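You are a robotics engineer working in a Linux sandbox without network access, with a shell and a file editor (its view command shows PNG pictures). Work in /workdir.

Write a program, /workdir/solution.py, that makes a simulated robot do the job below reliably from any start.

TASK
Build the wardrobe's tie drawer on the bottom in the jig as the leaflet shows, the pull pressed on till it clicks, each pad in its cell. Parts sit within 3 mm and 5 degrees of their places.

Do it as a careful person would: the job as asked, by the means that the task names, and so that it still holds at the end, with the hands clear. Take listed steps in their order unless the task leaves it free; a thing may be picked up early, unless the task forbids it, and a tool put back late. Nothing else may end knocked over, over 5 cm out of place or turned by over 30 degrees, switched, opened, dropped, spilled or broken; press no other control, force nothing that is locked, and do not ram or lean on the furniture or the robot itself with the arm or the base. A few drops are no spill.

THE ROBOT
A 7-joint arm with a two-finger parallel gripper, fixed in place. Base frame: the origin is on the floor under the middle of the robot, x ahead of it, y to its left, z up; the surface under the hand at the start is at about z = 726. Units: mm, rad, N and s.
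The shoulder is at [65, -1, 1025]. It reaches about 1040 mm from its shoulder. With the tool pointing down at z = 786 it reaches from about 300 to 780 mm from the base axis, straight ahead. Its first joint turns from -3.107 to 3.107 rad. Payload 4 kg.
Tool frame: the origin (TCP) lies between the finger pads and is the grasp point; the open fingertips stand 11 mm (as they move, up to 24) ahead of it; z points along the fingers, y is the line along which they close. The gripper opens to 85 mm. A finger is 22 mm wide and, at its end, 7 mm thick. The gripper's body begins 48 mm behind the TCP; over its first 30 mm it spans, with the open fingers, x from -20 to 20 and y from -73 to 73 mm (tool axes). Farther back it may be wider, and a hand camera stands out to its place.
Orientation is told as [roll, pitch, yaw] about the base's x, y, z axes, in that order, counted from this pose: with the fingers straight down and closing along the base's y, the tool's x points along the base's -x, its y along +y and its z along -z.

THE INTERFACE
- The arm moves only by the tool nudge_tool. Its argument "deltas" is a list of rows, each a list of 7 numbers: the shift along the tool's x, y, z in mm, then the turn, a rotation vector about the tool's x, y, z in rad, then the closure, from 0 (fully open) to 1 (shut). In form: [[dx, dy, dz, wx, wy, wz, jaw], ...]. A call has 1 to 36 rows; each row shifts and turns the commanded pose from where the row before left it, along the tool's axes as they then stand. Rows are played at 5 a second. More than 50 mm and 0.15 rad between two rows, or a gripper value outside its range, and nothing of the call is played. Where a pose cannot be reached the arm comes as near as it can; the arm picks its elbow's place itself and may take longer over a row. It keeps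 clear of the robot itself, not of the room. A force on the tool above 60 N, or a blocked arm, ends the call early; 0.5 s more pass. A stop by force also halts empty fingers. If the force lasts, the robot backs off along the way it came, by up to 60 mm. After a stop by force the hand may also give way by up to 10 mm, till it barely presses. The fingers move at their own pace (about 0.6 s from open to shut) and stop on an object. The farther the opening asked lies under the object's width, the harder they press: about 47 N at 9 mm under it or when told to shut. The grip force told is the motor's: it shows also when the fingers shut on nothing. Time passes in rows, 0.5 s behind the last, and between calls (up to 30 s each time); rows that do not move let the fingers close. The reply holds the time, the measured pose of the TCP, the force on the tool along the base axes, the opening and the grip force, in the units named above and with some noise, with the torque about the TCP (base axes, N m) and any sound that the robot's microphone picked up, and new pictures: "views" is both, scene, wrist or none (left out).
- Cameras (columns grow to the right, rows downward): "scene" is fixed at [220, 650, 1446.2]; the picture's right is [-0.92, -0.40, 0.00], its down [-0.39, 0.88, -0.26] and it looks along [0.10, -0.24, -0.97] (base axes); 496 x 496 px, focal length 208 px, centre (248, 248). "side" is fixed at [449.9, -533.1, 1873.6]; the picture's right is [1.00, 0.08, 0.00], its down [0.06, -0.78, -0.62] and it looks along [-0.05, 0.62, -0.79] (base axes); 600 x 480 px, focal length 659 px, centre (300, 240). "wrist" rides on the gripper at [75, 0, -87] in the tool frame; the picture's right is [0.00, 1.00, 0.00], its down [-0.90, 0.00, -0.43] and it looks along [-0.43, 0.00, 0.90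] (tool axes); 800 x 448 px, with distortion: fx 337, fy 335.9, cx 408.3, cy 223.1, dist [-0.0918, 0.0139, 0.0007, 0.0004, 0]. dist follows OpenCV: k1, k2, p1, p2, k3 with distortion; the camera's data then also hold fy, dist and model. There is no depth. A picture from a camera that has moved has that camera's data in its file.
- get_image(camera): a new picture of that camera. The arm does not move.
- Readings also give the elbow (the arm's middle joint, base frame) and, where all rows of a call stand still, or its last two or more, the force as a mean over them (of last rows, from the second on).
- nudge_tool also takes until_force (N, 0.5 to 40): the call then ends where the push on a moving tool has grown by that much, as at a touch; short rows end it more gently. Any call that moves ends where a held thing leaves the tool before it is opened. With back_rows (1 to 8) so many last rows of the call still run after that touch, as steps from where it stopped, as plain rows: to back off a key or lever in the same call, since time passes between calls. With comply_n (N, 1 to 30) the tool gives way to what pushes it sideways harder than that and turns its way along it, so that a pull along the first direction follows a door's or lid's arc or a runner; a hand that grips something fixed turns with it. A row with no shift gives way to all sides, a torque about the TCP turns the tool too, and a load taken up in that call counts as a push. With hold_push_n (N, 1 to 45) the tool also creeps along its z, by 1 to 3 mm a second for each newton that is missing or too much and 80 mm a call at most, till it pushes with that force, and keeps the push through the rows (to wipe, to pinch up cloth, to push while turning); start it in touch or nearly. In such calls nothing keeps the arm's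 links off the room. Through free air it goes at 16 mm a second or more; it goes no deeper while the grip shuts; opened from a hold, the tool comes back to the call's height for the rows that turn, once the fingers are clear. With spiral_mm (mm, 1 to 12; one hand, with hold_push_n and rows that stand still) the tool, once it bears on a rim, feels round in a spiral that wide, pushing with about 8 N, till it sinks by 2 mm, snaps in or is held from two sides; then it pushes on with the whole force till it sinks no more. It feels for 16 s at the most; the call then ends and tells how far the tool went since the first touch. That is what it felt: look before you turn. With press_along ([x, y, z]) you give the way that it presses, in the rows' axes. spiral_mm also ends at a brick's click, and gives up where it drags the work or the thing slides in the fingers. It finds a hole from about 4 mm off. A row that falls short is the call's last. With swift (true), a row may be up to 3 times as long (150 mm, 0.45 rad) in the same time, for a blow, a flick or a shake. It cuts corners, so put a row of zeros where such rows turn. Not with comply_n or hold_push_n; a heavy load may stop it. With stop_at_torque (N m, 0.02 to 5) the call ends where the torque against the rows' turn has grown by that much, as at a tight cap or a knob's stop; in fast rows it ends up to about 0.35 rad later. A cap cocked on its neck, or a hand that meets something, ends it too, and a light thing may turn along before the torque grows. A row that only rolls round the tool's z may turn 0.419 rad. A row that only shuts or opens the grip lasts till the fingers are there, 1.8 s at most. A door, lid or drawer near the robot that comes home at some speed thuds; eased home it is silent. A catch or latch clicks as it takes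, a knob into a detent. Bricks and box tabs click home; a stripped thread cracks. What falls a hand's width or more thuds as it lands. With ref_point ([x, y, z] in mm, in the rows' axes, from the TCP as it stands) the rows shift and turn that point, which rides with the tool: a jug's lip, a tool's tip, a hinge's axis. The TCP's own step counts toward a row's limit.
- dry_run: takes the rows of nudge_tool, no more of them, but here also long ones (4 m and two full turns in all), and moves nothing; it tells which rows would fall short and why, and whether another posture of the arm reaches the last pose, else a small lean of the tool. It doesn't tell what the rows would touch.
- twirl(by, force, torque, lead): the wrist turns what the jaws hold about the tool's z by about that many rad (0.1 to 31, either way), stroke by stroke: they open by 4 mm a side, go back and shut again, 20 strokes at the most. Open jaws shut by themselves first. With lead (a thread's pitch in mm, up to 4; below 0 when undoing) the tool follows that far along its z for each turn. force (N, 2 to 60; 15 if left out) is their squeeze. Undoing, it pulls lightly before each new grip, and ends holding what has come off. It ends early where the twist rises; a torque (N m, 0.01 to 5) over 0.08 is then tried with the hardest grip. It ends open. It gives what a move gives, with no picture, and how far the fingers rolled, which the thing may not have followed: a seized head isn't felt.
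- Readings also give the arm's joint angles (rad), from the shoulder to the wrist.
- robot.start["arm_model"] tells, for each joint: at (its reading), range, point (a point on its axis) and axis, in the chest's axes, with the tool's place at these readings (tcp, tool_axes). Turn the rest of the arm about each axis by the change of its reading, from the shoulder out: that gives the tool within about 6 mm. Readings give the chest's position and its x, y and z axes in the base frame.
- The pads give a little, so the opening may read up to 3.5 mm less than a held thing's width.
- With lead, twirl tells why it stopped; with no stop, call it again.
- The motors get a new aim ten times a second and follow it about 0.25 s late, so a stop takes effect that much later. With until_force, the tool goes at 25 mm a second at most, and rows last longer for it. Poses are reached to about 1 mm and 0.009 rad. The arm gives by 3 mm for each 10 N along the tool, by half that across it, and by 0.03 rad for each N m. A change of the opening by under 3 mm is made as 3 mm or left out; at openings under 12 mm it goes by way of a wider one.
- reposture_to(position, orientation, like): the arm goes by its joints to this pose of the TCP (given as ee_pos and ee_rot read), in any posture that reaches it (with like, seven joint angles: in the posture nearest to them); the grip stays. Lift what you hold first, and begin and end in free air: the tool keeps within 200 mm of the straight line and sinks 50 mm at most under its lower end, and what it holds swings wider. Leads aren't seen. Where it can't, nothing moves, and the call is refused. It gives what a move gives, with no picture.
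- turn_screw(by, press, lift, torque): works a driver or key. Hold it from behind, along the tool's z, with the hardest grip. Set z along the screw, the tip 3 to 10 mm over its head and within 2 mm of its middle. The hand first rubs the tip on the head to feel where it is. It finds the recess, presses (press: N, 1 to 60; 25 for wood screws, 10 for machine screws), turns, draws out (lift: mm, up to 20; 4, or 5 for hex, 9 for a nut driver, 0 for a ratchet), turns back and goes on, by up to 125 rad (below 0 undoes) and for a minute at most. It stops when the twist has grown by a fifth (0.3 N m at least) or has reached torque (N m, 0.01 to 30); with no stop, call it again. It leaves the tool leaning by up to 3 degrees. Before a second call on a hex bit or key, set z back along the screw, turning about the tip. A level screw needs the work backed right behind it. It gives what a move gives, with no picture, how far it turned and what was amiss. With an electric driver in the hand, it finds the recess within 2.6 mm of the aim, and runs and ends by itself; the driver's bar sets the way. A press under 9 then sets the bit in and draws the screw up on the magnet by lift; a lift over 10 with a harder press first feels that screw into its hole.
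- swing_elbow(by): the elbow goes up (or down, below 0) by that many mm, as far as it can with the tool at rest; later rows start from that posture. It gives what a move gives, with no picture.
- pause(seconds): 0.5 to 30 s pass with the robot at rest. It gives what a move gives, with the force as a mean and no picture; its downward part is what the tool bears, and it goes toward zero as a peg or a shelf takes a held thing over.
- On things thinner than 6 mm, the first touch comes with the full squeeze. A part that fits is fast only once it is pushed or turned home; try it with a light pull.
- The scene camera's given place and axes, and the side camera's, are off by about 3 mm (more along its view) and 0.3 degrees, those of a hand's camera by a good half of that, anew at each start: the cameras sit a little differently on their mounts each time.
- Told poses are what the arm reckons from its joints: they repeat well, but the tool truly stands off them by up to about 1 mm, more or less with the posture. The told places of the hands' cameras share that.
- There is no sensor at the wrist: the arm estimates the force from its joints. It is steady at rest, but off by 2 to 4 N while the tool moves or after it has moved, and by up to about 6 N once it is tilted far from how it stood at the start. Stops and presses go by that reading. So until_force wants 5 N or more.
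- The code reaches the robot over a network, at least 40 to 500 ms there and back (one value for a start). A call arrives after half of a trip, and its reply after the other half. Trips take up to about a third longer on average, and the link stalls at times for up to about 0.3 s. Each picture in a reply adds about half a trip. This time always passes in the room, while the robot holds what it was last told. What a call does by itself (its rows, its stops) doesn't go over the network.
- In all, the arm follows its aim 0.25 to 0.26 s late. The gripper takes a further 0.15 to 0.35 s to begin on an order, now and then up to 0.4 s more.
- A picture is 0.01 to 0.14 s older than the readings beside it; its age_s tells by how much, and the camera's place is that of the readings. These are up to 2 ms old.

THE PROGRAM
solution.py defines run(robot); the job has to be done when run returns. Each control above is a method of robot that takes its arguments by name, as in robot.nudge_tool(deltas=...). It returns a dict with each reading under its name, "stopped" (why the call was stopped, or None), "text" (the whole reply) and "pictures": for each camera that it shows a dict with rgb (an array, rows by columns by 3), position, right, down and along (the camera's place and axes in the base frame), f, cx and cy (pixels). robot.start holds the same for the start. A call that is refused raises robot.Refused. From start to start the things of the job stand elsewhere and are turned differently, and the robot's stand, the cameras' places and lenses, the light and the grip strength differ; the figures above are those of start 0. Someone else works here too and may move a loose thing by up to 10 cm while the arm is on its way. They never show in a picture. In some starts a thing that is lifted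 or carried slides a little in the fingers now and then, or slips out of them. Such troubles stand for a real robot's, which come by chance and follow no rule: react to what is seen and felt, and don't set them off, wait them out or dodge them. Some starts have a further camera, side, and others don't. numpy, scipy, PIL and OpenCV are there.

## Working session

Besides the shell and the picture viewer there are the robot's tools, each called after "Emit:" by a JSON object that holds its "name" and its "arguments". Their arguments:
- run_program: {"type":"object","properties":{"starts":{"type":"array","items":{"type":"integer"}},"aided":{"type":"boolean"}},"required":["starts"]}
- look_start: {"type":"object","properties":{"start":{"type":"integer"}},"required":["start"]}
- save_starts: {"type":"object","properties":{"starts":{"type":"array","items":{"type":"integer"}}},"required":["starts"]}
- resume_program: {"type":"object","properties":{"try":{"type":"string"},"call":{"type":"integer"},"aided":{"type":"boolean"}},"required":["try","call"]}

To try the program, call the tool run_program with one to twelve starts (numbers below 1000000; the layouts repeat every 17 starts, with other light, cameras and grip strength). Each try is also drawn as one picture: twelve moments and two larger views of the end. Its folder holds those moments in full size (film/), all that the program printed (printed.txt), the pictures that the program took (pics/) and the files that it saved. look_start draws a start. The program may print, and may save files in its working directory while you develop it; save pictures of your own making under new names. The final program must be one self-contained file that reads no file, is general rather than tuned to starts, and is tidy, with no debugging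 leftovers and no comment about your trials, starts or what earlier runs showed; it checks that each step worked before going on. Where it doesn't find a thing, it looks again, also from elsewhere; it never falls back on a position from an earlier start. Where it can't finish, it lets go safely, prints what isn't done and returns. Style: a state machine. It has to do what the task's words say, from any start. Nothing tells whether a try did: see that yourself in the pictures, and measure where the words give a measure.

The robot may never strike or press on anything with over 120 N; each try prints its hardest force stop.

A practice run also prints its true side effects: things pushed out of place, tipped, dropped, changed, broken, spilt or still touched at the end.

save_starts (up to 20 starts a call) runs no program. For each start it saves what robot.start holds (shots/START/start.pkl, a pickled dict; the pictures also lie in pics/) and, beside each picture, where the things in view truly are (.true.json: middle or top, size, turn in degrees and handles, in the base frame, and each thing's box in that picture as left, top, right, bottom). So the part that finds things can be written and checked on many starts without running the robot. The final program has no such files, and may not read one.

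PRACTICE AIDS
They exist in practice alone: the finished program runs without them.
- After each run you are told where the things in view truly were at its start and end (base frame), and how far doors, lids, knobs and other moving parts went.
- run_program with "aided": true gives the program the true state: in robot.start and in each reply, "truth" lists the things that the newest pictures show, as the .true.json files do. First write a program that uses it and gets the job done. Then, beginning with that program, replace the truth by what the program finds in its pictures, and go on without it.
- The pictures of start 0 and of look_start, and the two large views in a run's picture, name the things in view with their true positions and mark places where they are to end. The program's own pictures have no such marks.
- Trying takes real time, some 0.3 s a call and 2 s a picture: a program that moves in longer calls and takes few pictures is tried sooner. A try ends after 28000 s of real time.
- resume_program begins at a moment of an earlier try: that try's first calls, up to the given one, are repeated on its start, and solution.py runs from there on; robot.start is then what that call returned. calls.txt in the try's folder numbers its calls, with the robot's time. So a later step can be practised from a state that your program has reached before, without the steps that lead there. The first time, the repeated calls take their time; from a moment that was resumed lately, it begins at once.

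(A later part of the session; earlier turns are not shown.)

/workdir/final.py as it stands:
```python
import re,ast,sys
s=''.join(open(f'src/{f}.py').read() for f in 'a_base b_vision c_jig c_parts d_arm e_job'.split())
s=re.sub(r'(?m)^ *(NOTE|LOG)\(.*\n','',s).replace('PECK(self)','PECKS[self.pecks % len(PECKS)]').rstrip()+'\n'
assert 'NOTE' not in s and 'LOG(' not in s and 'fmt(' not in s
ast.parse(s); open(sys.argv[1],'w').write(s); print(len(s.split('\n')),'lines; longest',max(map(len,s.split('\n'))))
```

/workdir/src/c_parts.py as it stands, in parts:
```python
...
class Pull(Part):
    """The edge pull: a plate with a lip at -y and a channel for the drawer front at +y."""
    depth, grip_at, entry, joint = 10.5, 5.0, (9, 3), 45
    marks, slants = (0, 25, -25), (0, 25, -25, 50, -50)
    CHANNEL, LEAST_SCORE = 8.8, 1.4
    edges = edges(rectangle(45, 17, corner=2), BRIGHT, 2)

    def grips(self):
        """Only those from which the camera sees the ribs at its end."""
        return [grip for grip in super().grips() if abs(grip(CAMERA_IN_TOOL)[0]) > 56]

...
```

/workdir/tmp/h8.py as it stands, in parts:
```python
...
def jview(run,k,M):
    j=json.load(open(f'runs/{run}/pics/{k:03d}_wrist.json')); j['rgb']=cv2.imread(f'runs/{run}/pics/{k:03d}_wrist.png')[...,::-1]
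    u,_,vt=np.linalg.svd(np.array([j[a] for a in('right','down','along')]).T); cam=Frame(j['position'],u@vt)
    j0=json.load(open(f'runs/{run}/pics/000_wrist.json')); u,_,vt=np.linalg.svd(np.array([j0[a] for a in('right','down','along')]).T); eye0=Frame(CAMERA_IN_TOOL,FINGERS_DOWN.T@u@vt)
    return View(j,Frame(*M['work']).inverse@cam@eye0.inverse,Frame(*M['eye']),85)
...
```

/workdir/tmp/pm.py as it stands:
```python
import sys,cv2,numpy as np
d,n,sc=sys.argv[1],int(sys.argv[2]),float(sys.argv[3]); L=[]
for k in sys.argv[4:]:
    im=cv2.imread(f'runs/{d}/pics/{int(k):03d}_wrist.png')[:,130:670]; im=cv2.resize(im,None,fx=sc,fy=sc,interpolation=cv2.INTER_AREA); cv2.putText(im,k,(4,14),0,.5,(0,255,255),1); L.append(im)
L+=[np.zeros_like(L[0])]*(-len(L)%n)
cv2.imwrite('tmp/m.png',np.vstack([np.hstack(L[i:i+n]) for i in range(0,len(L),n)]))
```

```bash
cd /workdir && awk '/## approach pull/{f=1} f' runs/036_start171/notes.txt | sed 's/M \[[^]]*\]//; s/J \[[^]]*\]//; s/  */ /g' | cut -c1-150 | awk '/PECK 1/{f=1} f' | grep -v "^ t=.*F \[[^]]*[ -][012]\.\] op 33.9 [0-9.]* $" | tail -42; echo; for f in runs/0{19,2?,3?}_*/notes.txt; do awk '/## enter pull/{f=1} /## next_part/{f=0} f' $f | awk -v n=$(basename $(dirname $f)) '/^CAUGHT/{c=c" "$2} /^PECK/{c=c" |"} /^SEATED/{s=s" "$0} END{if(c!="")print n,c,s}' | cut -c1-150; done
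```

```text
GIVE [2.6 0.52]
CAUGHT 1.8 [2.6 0.52]
 t=469.9 [ -4.9 -105.2 76.4] yaw -0.9 [ 0.1 -0.7] off [-0.5 -0.9 1.5] F [-1. -2. 8.] op 33.9 49.0 
GIVE [2.6 0.52]
CAUGHT 1.8 [2.6 0.52]
 t=472.9 [ -4.8 -105.1 76.4] yaw -0.9 [ 0.1 -0.7] off [-0.4 -0.8 1.5] F [ 0. -2. 8.] op 33.9 48.8 
GIVE [2.6 0.52]
CAUGHT 1.8 [2.6 0.52]
 t=474.6 [ -4.8 -104.6 106.4] yaw -1.0 [-0. -0.1] off [-0.4 -0.3 -1.7] F [ 1. -1. -3.] op 33.9 49.0 
## check_grip pull
mates [[0.0, 0.0, 0.0], [0.0, 0.0, 0.0]]
 view 51
follow (0.30 0.04 -2.31 | 0.00 1.58 -0.14) 1.85
SLID (0.30 0.04 -2.31 | 0.00 1.58 -0.14)
checked (0.23 -0.11 0.00 | 0.00 -0.00 0.10) [1. 0.85] (-0.22 0.24 -2.63 | -0.00 1.58 -0.05)
## enter pull
PECK 2 [ 0. -0.8 0.8]
 t=478.5 [ -5.6 -106.1 88.3] yaw 0.9 [ 0. -1.7] off [-0.2 -1.1 -2. ] F [ 1. -1. -0.] op 33.9 48.8 {'until_force': 9} 
lined (-0.03 -0.26 1.94 | 0.00 -0.13 1.02)
GIVE [0.4 0. ]
GIVE [0.3 0. ]
GIVE [1.3 0.17]
 t=482.8 [ -6. -104.4 83.2] yaw 0.9 [ 0.2 -2.2] off [-0.7 0.1 0.9] F [-0. 0. 7.] op 33.9 49.1 
GIVE [3. 0.46]
CAUGHT 7.0 [3. 0.46]
GIVE [0.7 0. ]
GIVE [0.8 0. ]
GIVE [ 0.6 -0.11]
## press_pull pull
 t=488.4 [ -5.8 -105. 76.8] yaw 0.8 [ 0. -1.6] off [-0.5 -0.5 1.5] F [ 1. -0. 1.] op 33.9 48.5 {'until_force': 8} stopped in row 1: the force on the t
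 t=490.0 [ -5.9 -104.9 74.6] yaw 0.8 [ 0.1 -1.7] off [-0.6 -0.4 7.4] F [ 2. -2. 26.] op 33.9 49.4 heard:snap
 t=490.7 [ -5.9 -104.9 74.6] yaw 0.8 [ 0. -1.7] off [-0.6 -0.4 0. ] F [1. 1. 3.] op 33.9 48.6 
SEATED (-0.46 0.13 -0.66 | 0.00 -0.13 0.85) True
 t=492.3 [ -5.9 -104.9 74.6] yaw 0.8 [ 0. -1.7] off [-0.6 -0.4 0. ] F [ 0. 1. -1.] op 46.8 0.1 
 t=493.3 [ -6.9 -104.9 103.9] yaw 0.8 [ 0. -1.7] off [-0.7 -0.4 -0.7] F [ 0. 1. -3.] op 46.8 0.0 
## inspect pull
 t=497.6 [ -0.6 -31.8 171.5] yaw -98.1 [15. -2.4] off [-0.4 -0.5 -0.8] F [ 0. -1. -1.] op 84.9 0.0 
 view 52
HOME pull (-0.45 0.63 -0.05 | -0.00 -0.00 0.52) [1. 0.88]
SITS [-0.45 0.63 -0.05] 0.5
## next_part left watch cushion
STOP until

019_start50  |  SEATED (-0.60 0.09 1.74 | 0.02 -0.00 -0.08) False
022_start80  |  SEATED (-0.07 -0.43 1.90 | -0.12 0.11 0.00) False
022_start81  |  SEATED (-0.16 0.25 -0.12 | 0.11 -0.11 -0.11) True
022_start82  |  SEATED (-0.00 0.00 1.43 | -0.00 -0.17 -0.05) False
022_start83  |  SEATED (0.33 0.27 2.09 | -0.16 0.06 0.00) False
022_start86  |  SEATED (-0.49 0.37 2.01 | -0.00 -0.00 -0.01) False
022_start87  |  SEATED (-0.07 0.35 0.65 | 0.11 -0.06 0.10) False
022_start88  |  SEATED (0.24 -0.06 -0.88 | 0.00 0.12 0.11) True
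023_start100  |  SEATED (-0.28 0.12 1.29 | 0.11 -0.00 0.17) False
023_start93  |  SEATED (-0.06 -0.71 -1.92 | -0.52 -0.00 0.04) True
023_start94  |  SEATED (0.22 0.31 -0.47 | 0.00 -0.00 0.04) True
023_start95  |  SEATED (-0.32 0.23 -0.83 | 0.11 0.00 -0.05) True
023_start96  |  SEATED (-0.26 0.38 1.50 | -0.11 0.00 0.08) False
023_start97  |  SEATED (-0.45 0.62 0.65 | 0.11 0.11 -0.02) False
023_start98  |  SEATED (0.10 -0.20 -0.03 | 0.02 -0.11 -0.06) True
023_start99  |  SEATED (-0.03 0.15 -0.24 | 0.11 0.00 -0.05) True
024_start102  |  SEATED (-0.00 -0.07 1.55 | -0.23 0.11 0.10) False
024_start103  |  SEATED (-0.11 0.26 -0.34 | 0.11 -0.17 -0.07) True
024_start104  |  SEATED (-0.12 0.14 1.02 | -0.00 -0.00 0.12) False
024_start105  |  SEATED (-0.48 0.19 0.29 | -0.11 0.23 0.05) False
024_start106  |  SEATED (-0.42 -0.06 0.98 | -0.00 -0.11 0.07) False
024_start107  |  SEATED (0.12 0.02 1.07 | -0.11 0.29 0.02) False
024_start108  |  SEATED (0.09 0.33 0.94 | 0.00 -0.13 -0.05) False
024_start109  |  SEATED (0.39 0.45 1.52 | 0.23 -0.23 0.02) False
024_start110  |  SEATED (-0.02 0.25 -0.77 | 0.11 0.17 0.06) True
024_start111  |  SEATED (-0.14 0.10 0.02 | -0.00 0.06 -0.06) True
024_start112  |  SEATED (-0.58 -0.05 -0.32 | -0.00 0.11 0.00) True
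024_start113  |  SEATED (-0.05 0.09 3.07 | -0.11 0.29 0.08) False
036_start165  |  SEATED (-0.13 0.19 0.40 | 0.11 0.11 -0.00) True
036_start171  | 3.0 1.8 1.8 1.8 | 3.0 1.8 1.8 1.8 | 7.0  SEATED (-0.46 0.13 -0.66 | 0.00 -0.13 0.85) True
```

```bash
cd /workdir && sed -i 's/depth, grip_at, entry, joint = 10.5, 5.0, (9, 3), 45/depth, grip_at, entry, joint = 10.5, 5.0, (9, 5), 45/' src/c_parts.py && grep -n "(9, 5)" src/c_parts.py && python final.py solution.py && cp solution.py final_037.py && rm -rf src_037 && cp -r src src_037
```

```text
270:    depth, grip_at, entry, joint = 10.5, 5.0, (9, 5), 45
1823 lines; longest 126
```

Emit:
{"name": "run_program", "arguments": {"starts": [185,186,187,188,189,190,191,192,193,194,195,196]}}

```text
start 185: the program ran to its end; ended at 799 s after 423 calls; force stops 0; side effects: none; picture: runs/037_start185/film.png
truly, at the start (base frame, mm): drawer side middle [180.0, 619.0, 755.0], turned -45.0 degrees; drawer side middle [145.0, 654.0, 755.0], turned 135.0 degrees; beech drawer back middle [110.0, 689.0, 759.0], turned -135.0 degrees; walnut drawer front middle [74.0, 725.0, 765.0], turned -135.0 degrees; long divider middle [463.0, 336.0, 753.0], turned 45.0 degrees; long divider middle [484.0, 315.0, 753.0], turned 45.0 degrees; short divider middle [506.0, 293.0, 753.0], turned 45.0 degrees; short divider middle [527.0, 272.0, 753.0], turned 45.0 degrees; short divider middle [548.0, 251.0, 753.0], turned 45.0 degrees; watch cushion middle [423.0, 170.0, 737.0], turned -9.0 degrees; watch cushion middle [680.0, 314.0, 737.0], turned -154.0 degrees; watch cushion middle [735.0, 507.0, 737.0], turned 43.0 degrees; ring pad middle [672.0, 205.0, 735.0], turned -78.0 degrees; ring pad middle [565.0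, 477.0, 735.0], turned -67.0 degrees; edge pull middle [374.0, 677.0, 725.0], turned -47.0 degrees; drawer bottom middle [325.0, 474.0, 736.0], turned -45.0 degrees
truly, at the end (base frame, mm): drawer side middle [241.0, 559.0, 761.0], turned -45.0 degrees; drawer side middle [410.0, 390.0, 761.0], turned 135.0 degrees; beech drawer back middle [393.0, 543.0, 765.0], turned 135.0 degrees; walnut drawer front middle [257.0, 406.0, 771.0], turned -45.0 degrees; long divider middle [304.0, 453.0, 759.0], turned 135.0 degrees; long divider middle [347.0, 497.0, 759.0], turned 135.0 degrees; short divider middle [284.0, 516.0, 759.0], turned 45.0 degrees; short divider middle [325.0, 475.0, 759.0], turned 45.0 degrees; short divider middle [367.0, 434.0, 759.0], turned 45.0 degrees; watch cushion middle [302.0, 410.0, 758.0], turned 45.0 degrees; watch cushion middle [260.0, 452.0, 758.0], turned -135.0 degrees; watch cushion middle [218.0, 492.0, 758.0], turned 44.0 degrees; ring pad middle [386.0, 412.0, 756.0], turned -45.0 degrees; ring pad middle [431.0, 456.0, 756.0], turned -45.0 degrees; edge pull middle [251.0, 400.0, 796.0], turned -45.0 degrees; drawer bottom middle [325.0, 474.0, 736.0], turned -45.0 degrees
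The drawer is built.

start 186: the program ran to its end; ended at 829 s after 469 calls; force stops 0; side effects: none; picture: runs/037_start186/film.png
truly, at the start (base frame, mm): drawer side middle [180.0, 619.0, 755.0], turned -45.0 degrees; drawer side middle [145.0, 654.0, 755.0], turned 135.0 degrees; beech drawer back middle [5.0, 786.0, 744.0], turned 72.0 degrees; walnut drawer front middle [74.0, 725.0, 765.0], turned -135.0 degrees; long divider middle [463.0, 336.0, 753.0], turned 45.0 degrees; long divider middle [484.0, 315.0, 753.0], turned 45.0 degrees; short divider middle [506.0, 293.0, 753.0], turned 45.0 degrees; short divider middle [527.0, 272.0, 753.0], turned 45.0 degrees; short divider middle [548.0, 251.0, 753.0], turned 45.0 degrees; watch cushion middle [685.0, 308.0, 737.0], turned -60.0 degrees; watch cushion middle [643.0, 221.0, 737.0], turned 124.0 degrees; watch cushion middle [643.0, 420.0, 737.0], turned -136.0 degrees; ring pad middle [576.0, 160.0, 735.0], turned -138.0 degrees; ring pad middle [313.0, 248.0, 735.0], turned 155.0 degrees; edge pull middle [393.0, 675.0, 725.0], turned -21.0 degrees; shelf pin pack middle [658.0, 0.0, 733.0], turned 41.0 degrees
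truly, at the end (base frame, mm): drawer side middle [241.0, 559.0, 761.0], turned -45.0 degrees; drawer side middle [410.0, 389.0, 761.0], turned 135.0 degrees; beech drawer back middle [393.0, 542.0, 765.0], turned 135.0 degrees; walnut drawer front middle [258.0, 405.0, 771.0], turned -45.0 degrees; long divider middle [304.0, 451.0, 759.0], turned 135.0 degrees; long divider middle [347.0, 495.0, 759.0], turned 135.0 degrees; short divider middle [284.0, 515.0, 759.0], turned 45.0 degrees; short divider middle [326.0, 473.0, 759.0], turned 45.0 degrees; short divider middle [367.0, 432.0, 759.0], turned 45.0 degrees; watch cushion middle [260.0, 451.0, 758.0], turned -45.0 degrees; watch cushion middle [302.0, 408.0, 758.0], turned 135.0 degrees; watch cushion middle [219.0, 492.0, 758.0], turned -136.0 degrees; ring pad middle [388.0, 411.0, 756.0], turned -46.0 degrees; ring pad middle [431.0, 455.0, 756.0], turned 135.0 degrees; edge pull middle [251.0, 399.0, 796.0], turned -45.0 degrees; drawer bottom middle [325.0, 474.0, 736.0], turned -45.0 degrees
back: the hand was stopped on its way (stopped in row 8: the held thing left the tool; the commanded pose is now the measured one)
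left short divider: the hand was stopped on its way (stopped in row 3: the held thing left the tool; the commanded pose is now the measured one)
The drawer is built.

start 187: the program ran to its end; ended at 743 s after 436 calls; force stops 0; side effects: none; picture: runs/037_start187/film.png
truly, at the start (base frame, mm): drawer side middle [145.0, 583.0, 755.0], turned -45.0 degrees; drawer side middle [110.0, 619.0, 755.0], turned 135.0 degrees; beech drawer back middle [260.0, 679.0, 744.0], turned 147.0 degrees; walnut drawer front middle [39.0, 689.0, 765.0], turned -135.0 degrees; long divider middle [428.0, 301.0, 753.0], turned 45.0 degrees; long divider middle [449.0, 279.0, 753.0], turned 45.0 degrees; short divider middle [470.0, 258.0, 753.0], turned 45.0 degrees; short divider middle [491.0, 237.0, 753.0], turned 45.0 degrees; short divider middle [513.0, 216.0, 753.0], turned 45.0 degrees; watch cushion middle [507.0, 12.0, 737.0], turned -122.0 degrees; watch cushion middle [525.0, 105.0, 737.0], turned -6.0 degrees; watch cushion middle [714.0, 248.0, 737.0], turned -123.0 degrees; ring pad middle [726.0, 412.0, 735.0], turned 148.0 degrees; ring pad middle [403.0, 559.0, 735.0], turned 112.0 degrees; edge pull middle [528.0, 388.0, 725.0], turned -153.0 degrees; drawer bottom middle [290.0, 438.0, 736.0], turned -45.0 degrees
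truly, at the end (base frame, mm): drawer side middle [205.0, 523.0, 761.0], turned -45.0 degrees; drawer side middle [375.0, 353.0, 761.0], turned 135.0 degrees; beech drawer back middle [358.0, 506.0, 765.0], turned 135.0 degrees; walnut drawer front middle [222.0, 370.0, 771.0], turned -45.0 degrees; long divider middle [268.0, 416.0, 759.0], turned 135.0 degrees; long divider middle [312.0, 460.0, 759.0], turned 135.0 degrees; short divider middle [248.0, 480.0, 759.0], turned 45.0 degrees; short divider middle [289.0, 438.0, 759.0], turned 45.0 degrees; short divider middle [331.0, 397.0, 759.0], turned 45.0 degrees; watch cushion middle [267.0, 374.0, 758.0], turned -135.0 degrees; watch cushion middle [226.0, 416.0, 758.0], turned 45.0 degrees; watch cushion middle [185.0, 456.0, 758.0], turned -135.0 degrees; ring pad middle [397.0, 420.0, 756.0], turned 135.0 degrees; ring pad middle [353.0, 377.0, 756.0], turned 136.0 degrees; edge pull middle [215.0, 364.0, 796.0], turned -45.0 degrees; drawer bottom middle [290.0, 438.0, 736.0], turned -45.0 degrees
The drawer is built.

start 188: the program ran to its end; ended at 669 s after 415 calls; force stops 0; side effects: none; picture: runs/037_start188/film.png
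truly, at the start (base frame, mm): drawer side middle [415.0, 160.0, 755.0], turned -90.0 degrees; drawer side middle [415.0, 210.0, 755.0], turned 90.0 degrees; beech drawer back middle [415.0, 260.0, 759.0], turned -180.0 degrees; walnut drawer front middle [415.0, 310.0, 765.0], turned -180.0 degrees; long divider middle [415.0, -240.0, 753.0], turned 0.0 degrees; long divider middle [415.0, -270.0, 753.0], turned 0.0 degrees; short divider middle [415.0, -300.0, 753.0], turned 0.0 degrees; short divider middle [415.0, -330.0, 753.0], turned 0.0 degrees; short divider middle [415.0, -360.0, 753.0], turned 0.0 degrees; watch cushion middle [279.0, -360.0, 737.0], turned -9.0 degrees; watch cushion middle [293.0, -495.0, 737.0], turned -47.0 degrees; watch cushion middle [396.0, -504.0, 737.0], turned 36.0 degrees; ring pad middle [523.0, -426.0, 735.0], turned 90.0 degrees; ring pad middle [577.0, -296.0, 735.0], turned 88.0 degrees; edge pull middle [584.0, -44.0, 725.0], turned -95.0 degrees; drawer bottom middle [415.0, -45.0, 736.0], turned -90.0 degrees
truly, at the end (base frame, mm): drawer side middle [415.0, 75.0, 761.0], turned -90.0 degrees; drawer side middle [415.0, -165.0, 761.0], turned 90.0 degrees; beech drawer back middle [511.0, -45.0, 765.0], turned 90.0 degrees; walnut drawer front middle [319.0, -45.0, 771.0], turned -90.0 degrees; long divider middle [384.0, -45.0, 759.0], turned -90.0 degrees; long divider middle [446.0, -45.0, 759.0], turned -90.0 degrees; short divider middle [416.0, 14.0, 759.0], turned 0.0 degrees; short divider middle [415.0, -44.0, 759.0], turned 0.0 degrees; short divider middle [416.0, -103.0, 759.0], turned 0.0 degrees; watch cushion middle [353.0, -74.0, 758.0], turned 89.0 degrees; watch cushion middle [353.0, -15.0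, 758.0], turned 0.0 degrees; watch cushion middle [353.0, 43.0, 758.0], turned 89.0 degrees; ring pad middle [415.0, -132.0, 756.0], turned 89.0 degrees; ring pad middle [477.0, -132.0, 756.0], turned 90.0 degrees; edge pull middle [310.0, -45.0, 796.0], turned -90.0 degrees; drawer bottom middle [415.0, -45.0, 736.0], turned -90.0 degrees
The drawer is built.

start 189: the program ran to its end; ended at 736 s after 464 calls; force stops 0; side effects: none; picture: runs/037_start189/film.png
truly, at the start (base frame, mm): drawer side middle [251.0, 548.0, 755.0], turned -45.0 degrees; drawer side middle [216.0, 583.0, 755.0], turned 135.0 degrees; beech drawer back middle [180.0, 619.0, 759.0], turned -135.0 degrees; walnut drawer front middle [145.0, 654.0, 765.0], turned -135.0 degrees; long divider middle [534.0, 265.0, 753.0], turned 45.0 degrees; long divider middle [555.0, 244.0, 753.0], turned 45.0 degrees; short divider middle [576.0, 223.0, 753.0], turned 45.0 degrees; short divider middle [598.0, 202.0, 753.0], turned 45.0 degrees; short divider middle [619.0, 180.0, 753.0], turned 45.0 degrees; watch cushion middle [645.0, -21.0, 737.0], turned 92.0 degrees; watch cushion middle [764.0, 279.0, 737.0], turned 61.0 degrees; watch cushion middle [633.0, 87.0, 737.0], turned -53.0 degrees; ring pad middle [756.0, 160.0, 735.0], turned 81.0 degrees; ring pad middle [676.0, 358.0, 735.0], turned 50.0 degrees; edge pull middle [307.0, 697.0, 725.0], turned -63.0 degrees; drawer bottom middle [396.0, 403.0, 736.0], turned -45.0 degrees
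truly, at the end (base frame, mm): drawer side middle [311.0, 488.0, 761.0], turned -45.0 degrees; drawer side middle [481.0, 318.0, 761.0], turned 135.0 degrees; beech drawer back middle [465.0, 471.0, 765.0], turned 135.0 degrees; walnut drawer front middle [328.0, 335.0, 771.0], turned -45.0 degrees; long divider middle [374.0, 381.0, 759.0], turned 135.0 degrees; long divider middle [418.0, 425.0, 759.0], turned 135.0 degrees; short divider middle [355.0, 445.0, 759.0], turned 45.0 degrees; short divider middle [397.0, 403.0, 759.0], turned 45.0 degrees; short divider middle [438.0, 361.0, 759.0], turned 45.0 degrees; watch cushion middle [374.0, 339.0, 758.0], turned 135.0 degrees; watch cushion middle [290.0, 422.0, 758.0], turned 43.0 degrees; watch cushion middle [332.0, 380.0, 758.0], turned -45.0 degrees; ring pad middle [502.0, 384.0, 756.0], turned 135.0 degrees; ring pad middle [458.0, 341.0, 756.0], turned -45.0 degrees; edge pull middle [322.0, 329.0, 796.0], turned -45.0 degrees; drawer bottom middle [396.0, 403.0, 736.0], turned -45.0 degrees
left side: the hand was stopped on its way (stopped in row 1: the held thing left the tool; the commanded pose is now the measured one)
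near long divider: the hand was stopped on its way (stopped in row 4: the held thing left the tool; the commanded pose is now the measured one)
The drawer is built.

start 190: the program ran to its end; ended at 784 s after 401 calls; force stops 0; side effects: none; picture: runs/037_start190/film.png
truly, at the start (base frame, mm): drawer side middle [465.0, 260.0, 755.0], turned -90.0 degrees; drawer side middle [465.0, 310.0, 755.0], turned 90.0 degrees; beech drawer back middle [469.0, 478.0, 744.0], turned -18.0 degrees; walnut drawer front middle [465.0, 410.0, 765.0], turned -180.0 degrees; long divider middle [465.0, -140.0, 753.0], turned 0.0 degrees; long divider middle [465.0, -170.0, 753.0], turned 0.0 degrees; short divider middle [465.0, -200.0, 753.0], turned 0.0 degrees; short divider middle [465.0, -230.0, 753.0], turned 0.0 degrees; short divider middle [465.0, -260.0, 753.0], turned 0.0 degrees; watch cushion middle [758.0, -252.0, 737.0], turned -102.0 degrees; watch cushion middle [605.0, -347.0, 737.0], turned 84.0 degrees; watch cushion middle [373.0, -400.0, 737.0], turned 72.0 degrees; ring pad middle [628.0, -436.0, 735.0], turned -60.0 degrees; ring pad middle [647.0, -207.0, 735.0], turned -169.0 degrees; edge pull middle [647.0, -98.0, 725.0], turned -68.0 degrees; drawer bottom middle [465.0, 55.0, 736.0], turned -90.0 degrees
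truly, at the end (base frame, mm): drawer side middle [465.0, 176.0, 761.0], turned -90.0 degrees; drawer side middle [465.0, -64.0, 761.0], turned 90.0 degrees; beech drawer back middle [561.0, 56.0, 765.0], turned 90.0 degrees; walnut drawer front middle [369.0, 56.0, 771.0], turned -90.0 degrees; long divider middle [434.0, 55.0, 759.0], turned 90.0 degrees; long divider middle [496.0, 56.0, 759.0], turned 90.0 degrees; short divider middle [465.0, 114.0, 759.0], turned 0.0 degrees; short divider middle [465.0, 55.0, 759.0], turned 0.0 degrees; short divider middle [465.0, -3.0, 759.0], turned 0.0 degrees; watch cushion middle [403.0, 145.0, 758.0], turned 1.0 degrees; watch cushion middle [403.0, 84.0, 758.0], turned 90.0 degrees; watch cushion middle [402.0, 26.0, 758.0], turned 90.0 degrees; ring pad middle [465.0, -32.0, 756.0], turned -90.0 degrees; ring pad middle [526.0, -32.0, 756.0], turned -90.0 degrees; edge pull middle [360.0, 56.0, 796.0], turned -90.0 degrees; drawer bottom middle [465.0, 55.0, 736.0], turned -90.0 degrees
The drawer is built.

start 191: the program ran to its end; ended at 1726 s after 651 calls; force stops 0; side effects: none; picture: runs/037_start191/film.png
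truly, at the start (base frame, mm): drawer side middle [216.0, 513.0, 755.0], turned -45.0 degrees; drawer side middle [180.0, 548.0, 755.0], turned 135.0 degrees; beech drawer back middle [145.0, 583.0, 759.0], turned -135.0 degrees; walnut drawer front middle [110.0, 619.0, 765.0], turned -135.0 degrees; long divider middle [499.0, 230.0, 753.0], turned 45.0 degrees; long divider middle [520.0, 209.0, 753.0], turned 45.0 degrees; short divider middle [541.0, 187.0, 753.0], turned 45.0 degrees; short divider middle [562.0, 166.0, 753.0], turned 45.0 degrees; short divider middle [583.0, 145.0, 753.0], turned 45.0 degrees; watch cushion middle [617.0, -55.0, 737.0], turned 106.0 degrees; watch cushion middle [458.0, 66.0, 737.0], turned 115.0 degrees; watch cushion middle [539.0, -6.0, 737.0], turned 165.0 degrees; ring pad middle [707.0, 121.0, 735.0], turned -145.0 degrees; ring pad middle [717.0, 303.0, 735.0], turned -130.0 degrees; edge pull middle [464.0, 507.0, 725.0], turned 81.0 degrees; drawer bottom middle [361.0, 368.0, 736.0], turned -45.0 degrees
truly, at the end (base frame, mm): drawer side middle [276.0, 452.0, 761.0], turned -45.0 degrees; drawer side middle [446.0, 283.0, 761.0], turned 135.0 degrees; beech drawer back middle [429.0, 436.0, 765.0], turned 135.0 degrees; walnut drawer front middle [293.0, 300.0, 771.0], turned -45.0 degrees; long divider middle [340.0, 346.0, 759.0], turned 135.0 degrees; long divider middle [383.0, 390.0, 759.0], turned 135.0 degrees; short divider middle [403.0, 327.0, 759.0], turned 45.0 degrees; short divider middle [361.0, 368.0, 759.0], turned 45.0 degrees; short divider middle [320.0, 409.0, 759.0], turned 45.0 degrees; watch cushion middle [255.0, 386.0, 758.0], turned 135.0 degrees; watch cushion middle [338.0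, 303.0, 758.0], turned 135.0 degrees; watch cushion middle [296.0, 345.0, 758.0], turned -135.0 degrees; ring pad middle [467.0, 350.0, 756.0], turned -44.0 degrees; ring pad middle [422.0, 305.0, 756.0], turned 135.0 degrees; edge pull middle [287.0, 293.0, 796.0], turned -45.0 degrees; drawer bottom middle [361.0, 368.0, 736.0], turned -45.0 degrees
right side: it has slid too far in the fingers
right side: the hand was stopped on its way (stopped in row 7: the held thing left the tool; the commanded pose is now the measured one)
right side: the fingers did not get it
left short divider: the hand was stopped on its way (stopped in row 9: the held thing left the tool; the commanded pose is now the measured one)
left short divider: the fingers did not get it
left short divider: the fingers did not get it
right short divider: it does not stand anywhere
right short divider: the fingers did not get it
right short divider: it does not stand anywhere
pull: the fingers met something
The drawer is built.

start 192: the program ran to its end; ended at 738 s after 392 calls; force stops 0; side effects: none; picture: runs/037_start192/film.png
truly, at the start (base frame, mm): drawer side middle [465.0, 260.0, 755.0], turned -90.0 degrees; drawer side middle [465.0, 310.0, 755.0], turned 90.0 degrees; beech drawer back middle [463.0, 360.0, 759.0], turned -180.0 degrees; walnut drawer front middle [465.0, 410.0, 765.0], turned -180.0 degrees; long divider middle [465.0, -140.0, 753.0], turned 0.0 degrees; long divider middle [465.0, -170.0, 753.0], turned 0.0 degrees; short divider middle [465.0, -200.0, 753.0], turned 0.0 degrees; short divider middle [465.0, -230.0, 753.0], turned 0.0 degrees; short divider middle [465.0, -260.0, 753.0], turned 0.0 degrees; watch cushion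 middle [521.0, -380.0, 737.0], turned 104.0 degrees; watch cushion middle [659.0, -288.0, 737.0], turned 111.0 degrees; watch cushion middle [298.0, -141.0, 737.0], turned 160.0 degrees; ring pad middle [388.0, -349.0, 735.0], turned 5.0 degrees; ring pad middle [656.0, -31.0, 735.0], turned 71.0 degrees; edge pull middle [639.0, 127.0, 725.0], turned -160.0 degrees; drawer bottom middle [465.0, 55.0, 736.0], turned -90.0 degrees
truly, at the end (base frame, mm): drawer side middle [465.0, 175.0, 761.0], turned -90.0 degrees; drawer side middle [465.0, -65.0, 761.0], turned 90.0 degrees; beech drawer back middle [561.0, 56.0, 765.0], turned 90.0 degrees; walnut drawer front middle [369.0, 55.0, 771.0], turned -90.0 degrees; long divider middle [434.0, 55.0, 759.0], turned 90.0 degrees; long divider middle [496.0, 55.0, 759.0], turned 90.0 degrees; short divider middle [465.0, 114.0, 759.0], turned 0.0 degrees; short divider middle [465.0, 55.0, 759.0], turned 0.0 degrees; short divider middle [465.0, -3.0, 759.0], turned 0.0 degrees; watch cushion middle [403.0, 84.0, 758.0], turned -180.0 degrees; watch cushion middle [402.0, 143.0, 758.0], turned 180.0 degrees; watch cushion middle [403.0, 25.0, 758.0], turned -180.0 degrees; ring pad middle [465.0, -33.0, 756.0], turned -90.0 degrees; ring pad middle [526.0, -32.0, 756.0], turned -90.0 degrees; edge pull middle [360.0, 55.0, 796.0], turned -90.0 degrees; drawer bottom middle [465.0, 55.0, 736.0], turned -90.0 degrees
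The drawer is built.

start 193: the program ran to its end; ended at 791 s after 407 calls; force stops 0; side effects: none; picture: runs/037_start193/film.png
truly, at the start (base frame, mm): drawer side middle [251.0, 477.0, 755.0], turned -45.0 degrees; drawer side middle [216.0, 513.0, 755.0], turned 135.0 degrees; beech drawer back middle [180.0, 548.0, 759.0], turned -135.0 degrees; walnut drawer front middle [145.0, 583.0, 765.0], turned -135.0 degrees; long divider middle [534.0, 194.0, 753.0], turned 45.0 degrees; long divider middle [555.0, 173.0, 753.0], turned 45.0 degrees; short divider middle [576.0, 152.0, 753.0], turned 45.0 degrees; short divider middle [598.0, 131.0, 753.0], turned 45.0 degrees; short divider middle [619.0, 110.0, 753.0], turned 45.0 degrees; watch cushion middle [630.0, -3.0, 737.0], turned 13.0 degrees; watch cushion middle [691.0, -73.0, 737.0], turned -144.0 degrees; watch cushion middle [505.0, 8.0, 737.0], turned 114.0 degrees; ring pad middle [738.0, 11.0, 735.0], turned -175.0 degrees; ring pad middle [790.0, 94.0, 735.0], turned -124.0 degrees; edge pull middle [686.0, 311.0, 725.0], turned -75.0 degrees; drawer bottom middle [396.0, 332.0, 736.0], turned -45.0 degrees
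truly, at the end (base frame, mm): drawer side middle [312.0, 418.0, 761.0], turned -45.0 degrees; drawer side middle [481.0, 248.0, 761.0], turned 135.0 degrees; beech drawer back middle [465.0, 401.0, 765.0], turned 135.0 degrees; walnut drawer front middle [328.0, 265.0, 771.0], turned -45.0 degrees; long divider middle [374.0, 311.0, 759.0], turned -45.0 degrees; long divider middle [418.0, 354.0, 759.0], turned -45.0 degrees; short divider middle [355.0, 374.0, 759.0], turned 45.0 degrees; short divider middle [396.0, 333.0, 759.0], turned 45.0 degrees; short divider middle [438.0, 291.0, 759.0], turned 45.0 degrees; watch cushion middle [290.0, 350.0, 758.0], turned 44.0 degrees; watch cushion middle [332.0, 310.0, 758.0], turned -134.0 degrees; watch cushion middle [373.0, 268.0, 758.0], turned 135.0 degrees; ring pad middle [459.0, 271.0, 756.0], turned 134.0 degrees; ring pad middle [502.0, 314.0, 756.0], turned -43.0 degrees; edge pull middle [322.0, 258.0, 796.0], turned -45.0 degrees; drawer bottom middle [396.0, 332.0, 736.0], turned -45.0 degrees
The drawer is built.

start 194: the program ran to its end; ended at 724 s after 438 calls; force stops 0; side effects: none; picture: runs/037_start194/film.png
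truly, at the start (base frame, mm): drawer side middle [251.0, 548.0, 755.0], turned -45.0 degrees; drawer side middle [216.0, 583.0, 755.0], turned 135.0 degrees; beech drawer back middle [180.0, 619.0, 759.0], turned -135.0 degrees; walnut drawer front middle [145.0, 654.0, 765.0], turned -135.0 degrees; long divider middle [534.0, 265.0, 753.0], turned 45.0 degrees; long divider middle [555.0, 244.0, 753.0], turned 45.0 degrees; short divider middle [576.0, 223.0, 753.0], turned 45.0 degrees; short divider middle [598.0, 202.0, 753.0], turned 45.0 degrees; short divider middle [619.0, 180.0, 753.0], turned 45.0 degrees; watch cushion middle [659.0, 115.0, 737.0], turned 135.0 degrees; watch cushion middle [569.0, 43.0, 737.0], turned 174.0 degrees; watch cushion middle [673.0, 377.0, 737.0], turned -24.0 degrees; ring pad middle [773.0, 193.0, 735.0], turned 44.0 degrees; ring pad middle [796.0, 388.0, 735.0], turned 13.0 degrees; edge pull middle [445.0, 594.0, 725.0], turned 7.0 degrees; drawer bottom middle [396.0, 403.0, 736.0], turned -45.0 degrees
truly, at the end (base frame, mm): drawer side middle [311.0, 488.0, 761.0], turned -45.0 degrees; drawer side middle [480.0, 318.0, 761.0], turned 135.0 degrees; beech drawer back middle [464.0, 471.0, 765.0], turned 135.0 degrees; walnut drawer front middle [327.0, 336.0, 771.0], turned -45.0 degrees; long divider middle [373.0, 382.0, 759.0], turned 135.0 degrees; long divider middle [417.0, 425.0, 759.0], turned 135.0 degrees; short divider middle [354.0, 445.0, 759.0], turned 45.0 degrees; short divider middle [395.0, 403.0, 759.0], turned 45.0 degrees; short divider middle [437.0, 362.0, 759.0], turned 45.0 degrees; watch cushion middle [332.0, 379.0, 758.0], turned 136.0 degrees; watch cushion middle [373.0,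 339.0, 758.0], turned -135.0 degrees; watch cushion middle [290.0, 421.0, 758.0], turned -46.0 degrees; ring pad middle [459.0, 340.0, 756.0], turned -45.0 degrees; ring pad middle [502.0, 385.0, 756.0], turned -46.0 degrees; edge pull middle [321.0, 330.0, 796.0], turned -45.0 degrees; drawer bottom middle [395.0, 403.0, 736.0], turned -45.0 degrees
Not done: right side

start 195: the program ran to its end; ended at 744 s after 424 calls; force stops 0; side effects: none; picture: runs/037_start195/film.png
truly, at the start (base frame, mm): drawer side middle [415.0, 210.0, 755.0], turned -90.0 degrees; drawer side middle [415.0, 260.0, 755.0], turned 90.0 degrees; beech drawer back middle [415.0, 310.0, 759.0], turned -180.0 degrees; walnut drawer front middle [415.0, 360.0, 765.0], turned -180.0 degrees; long divider middle [415.0, -190.0, 753.0], turned 0.0 degrees; long divider middle [415.0, -220.0, 753.0], turned 0.0 degrees; short divider middle [415.0, -250.0, 753.0], turned 0.0 degrees; short divider middle [415.0, -280.0, 753.0], turned 0.0 degrees; short divider middle [415.0, -310.0, 753.0], turned 0.0 degrees; watch cushion middle [300.0, -417.0, 737.0], turned 37.0 degrees; watch cushion middle [253.0, -122.0, 737.0], turned -40.0 degrees; watch cushion middle [408.0, -428.0, 737.0], turned 81.0 degrees; ring pad middle [579.0, -431.0, 735.0], turned 154.0 degrees; ring pad middle [593.0, 72.0, 735.0], turned 74.0 degrees; edge pull middle [572.0, -294.0, 725.0], turned 46.0 degrees; drawer bottom middle [415.0, 5.0, 736.0], turned -90.0 degrees
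truly, at the end (base frame, mm): drawer side middle [415.0, 126.0, 761.0], turned -90.0 degrees; drawer side middle [415.0, -114.0, 761.0], turned 90.0 degrees; beech drawer back middle [512.0, 6.0, 765.0], turned 90.0 degrees; walnut drawer front middle [319.0, 6.0, 771.0], turned -90.0 degrees; long divider middle [384.0, 6.0, 759.0], turned 90.0 degrees; long divider middle [446.0, 6.0, 759.0], turned 90.0 degrees; short divider middle [415.0, 64.0, 759.0], turned 0.0 degrees; short divider middle [415.0, 6.0, 759.0], turned 0.0 degrees; short divider middle [415.0, -52.0, 759.0], turned 0.0 degrees; watch cushion middle [353.0, 35.0, 758.0], turned 90.0 degrees; watch cushion middle [353.0, -23.0, 758.0], turned 1.0 degrees; watch cushion middle [354.0, 94.0, 758.0], turned 91.0 degrees; ring pad middle [477.0, -82.0, 756.0], turned -90.0 degrees; ring pad middle [415.0, -82.0, 756.0], turned -90.0 degrees; edge pull middle [310.0, 6.0, 796.0], turned -90.0 degrees; drawer bottom middle [415.0, 6.0, 736.0], turned -90.0 degrees
The drawer is built.

start 196: the program ran to its end; ended at 799 s after 421 calls; force stops 0; side effects: none; picture: runs/037_start196/film.png
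truly, at the start (base frame, mm): drawer side middle [465.0, 310.0, 755.0], turned -90.0 degrees; drawer side middle [465.0, 360.0, 755.0], turned 90.0 degrees; beech drawer back middle [518.0, 275.0, 744.0], turned -2.0 degrees; walnut drawer front middle [465.0, 460.0, 765.0], turned -180.0 degrees; long divider middle [465.0, -90.0, 753.0], turned 0.0 degrees; long divider middle [465.0, -120.0, 753.0], turned 0.0 degrees; short divider middle [465.0, -150.0, 753.0], turned 0.0 degrees; short divider middle [465.0, -180.0, 753.0], turned 0.0 degrees; short divider middle [465.0, -210.0, 753.0], turned 0.0 degrees; watch cushion middle [357.0, -315.0, 737.0], turned -82.0 degrees; watch cushion middle [473.0, -333.0, 737.0], turned -176.0 degrees; watch cushion middle [625.0, -178.0, 737.0], turned -170.0 degrees; ring pad middle [611.0, -355.0, 735.0], turned 154.0 degrees; ring pad middle [643.0, 27.0, 735.0], turned 63.0 degrees; edge pull middle [635.0, 183.0, 725.0], turned 75.0 degrees; drawer bottom middle [465.0, 105.0, 736.0], turned -90.0 degrees
truly, at the end (base frame, mm): drawer side middle [465.0, 226.0, 761.0], turned -90.0 degrees; drawer side middle [466.0, -14.0, 761.0], turned 90.0 degrees; beech drawer back middle [562.0, 106.0, 765.0], turned 90.0 degrees; walnut drawer front middle [369.0, 105.0, 771.0], turned -90.0 degrees; long divider middle [435.0, 105.0, 759.0], turned 90.0 degrees; long divider middle [497.0, 106.0, 759.0], turned 90.0 degrees; short divider middle [466.0, 164.0, 759.0], turned 0.0 degrees; short divider middle [466.0, 106.0, 759.0], turned 0.0 degrees; short divider middle [466.0, 47.0, 759.0], turned 0.0 degrees; watch cushion middle [403.0, 76.0, 758.0], turned 0.0 degrees; watch cushion middle [403.0, 135.0,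 758.0], turned -89.0 degrees; watch cushion middle [403.0, 193.0, 758.0], turned 180.0 degrees; ring pad middle [465.0, 17.0, 756.0], turned -90.0 degrees; ring pad middle [528.0, 17.0, 756.0], turned 90.0 degrees; edge pull middle [360.0, 105.0, 796.0], turned -90.0 degrees; drawer bottom middle [465.0, 105.0, 736.0], turned -90.0 degrees
front: the hand was stopped on its way (stopped in row 3: the held thing left the tool; the commanded pose is now the measured one)
The drawer is built.
```

```bash
cd /workdir && cmp solution.py final_037.py && echo same; ls runs/037_start194/pics | grep wrist.png | tail -4; ls runs/037_start191/pics | grep wrist.png | tr '\n' ' ' | sed 's/_wrist.png//g'; echo; grep -n -i "stop" runs/037_start191/calls.txt | head
```

```text
same
466_wrist.png
482_wrist.png
487_wrist.png
488_wrist.png
000 004 005 007 008 010 011 013 014 016 017 023 025 051 052 058 060 069 071 072 073 085 087 088 089 095 097 098 099 112 114 115 116 133 138 140 161 162 167 169 192 194 198 200 224 225 226 230 233 265 266 267 268 269 273 275 295 297 301 303 307 308 309 310 316 317 318 319 328 329 330 331 341 342 343 344 362 367 369 394 395 400 402 428 429 430 431 432 433 434 435 436 437 438 439 441 442 443 444 445 446 447 448 449 450 451 453 454 455 459 460 461 462 463 464 465 466 475 476 477 478 479 480 481 482 483 484 486 487 488 489 490 491 492 493 494 495 496 497 498 500 501 502 503 504 505 509 510 511 512 530 534 536 565 566 567 568 574 575 576 577 581 584 603 604 605 606 607 608 609 610 611 629 630 631 632 651 652 653 654 655 670 671 672 673 674 675 676 677 690 692 693 694 710 711 
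```

View /workdir/runs/037_start194/film.png

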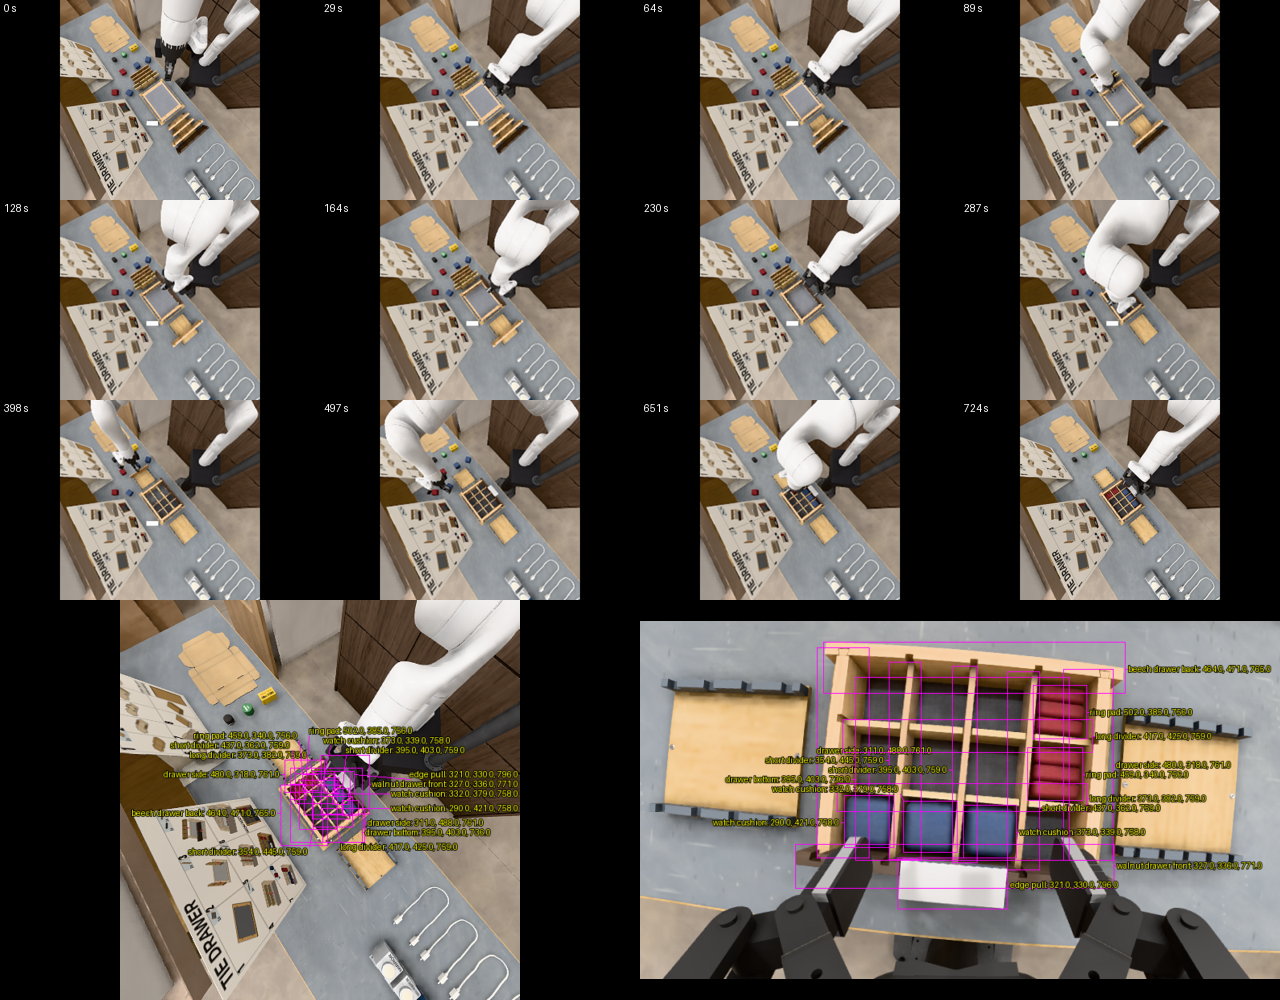

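```bash
cd /workdir && python tmp/pm.py 037_start191 6 0.47 307 316 328 341 344 362 394 400 402 428 430 433 436 441 445 453 459 463 475 479 486 497 501 505 && cp tmp/m.png tmp/m191.png && python tmp/pm.py 037_start194 1 1.6 488
```

```text
(no output)
```

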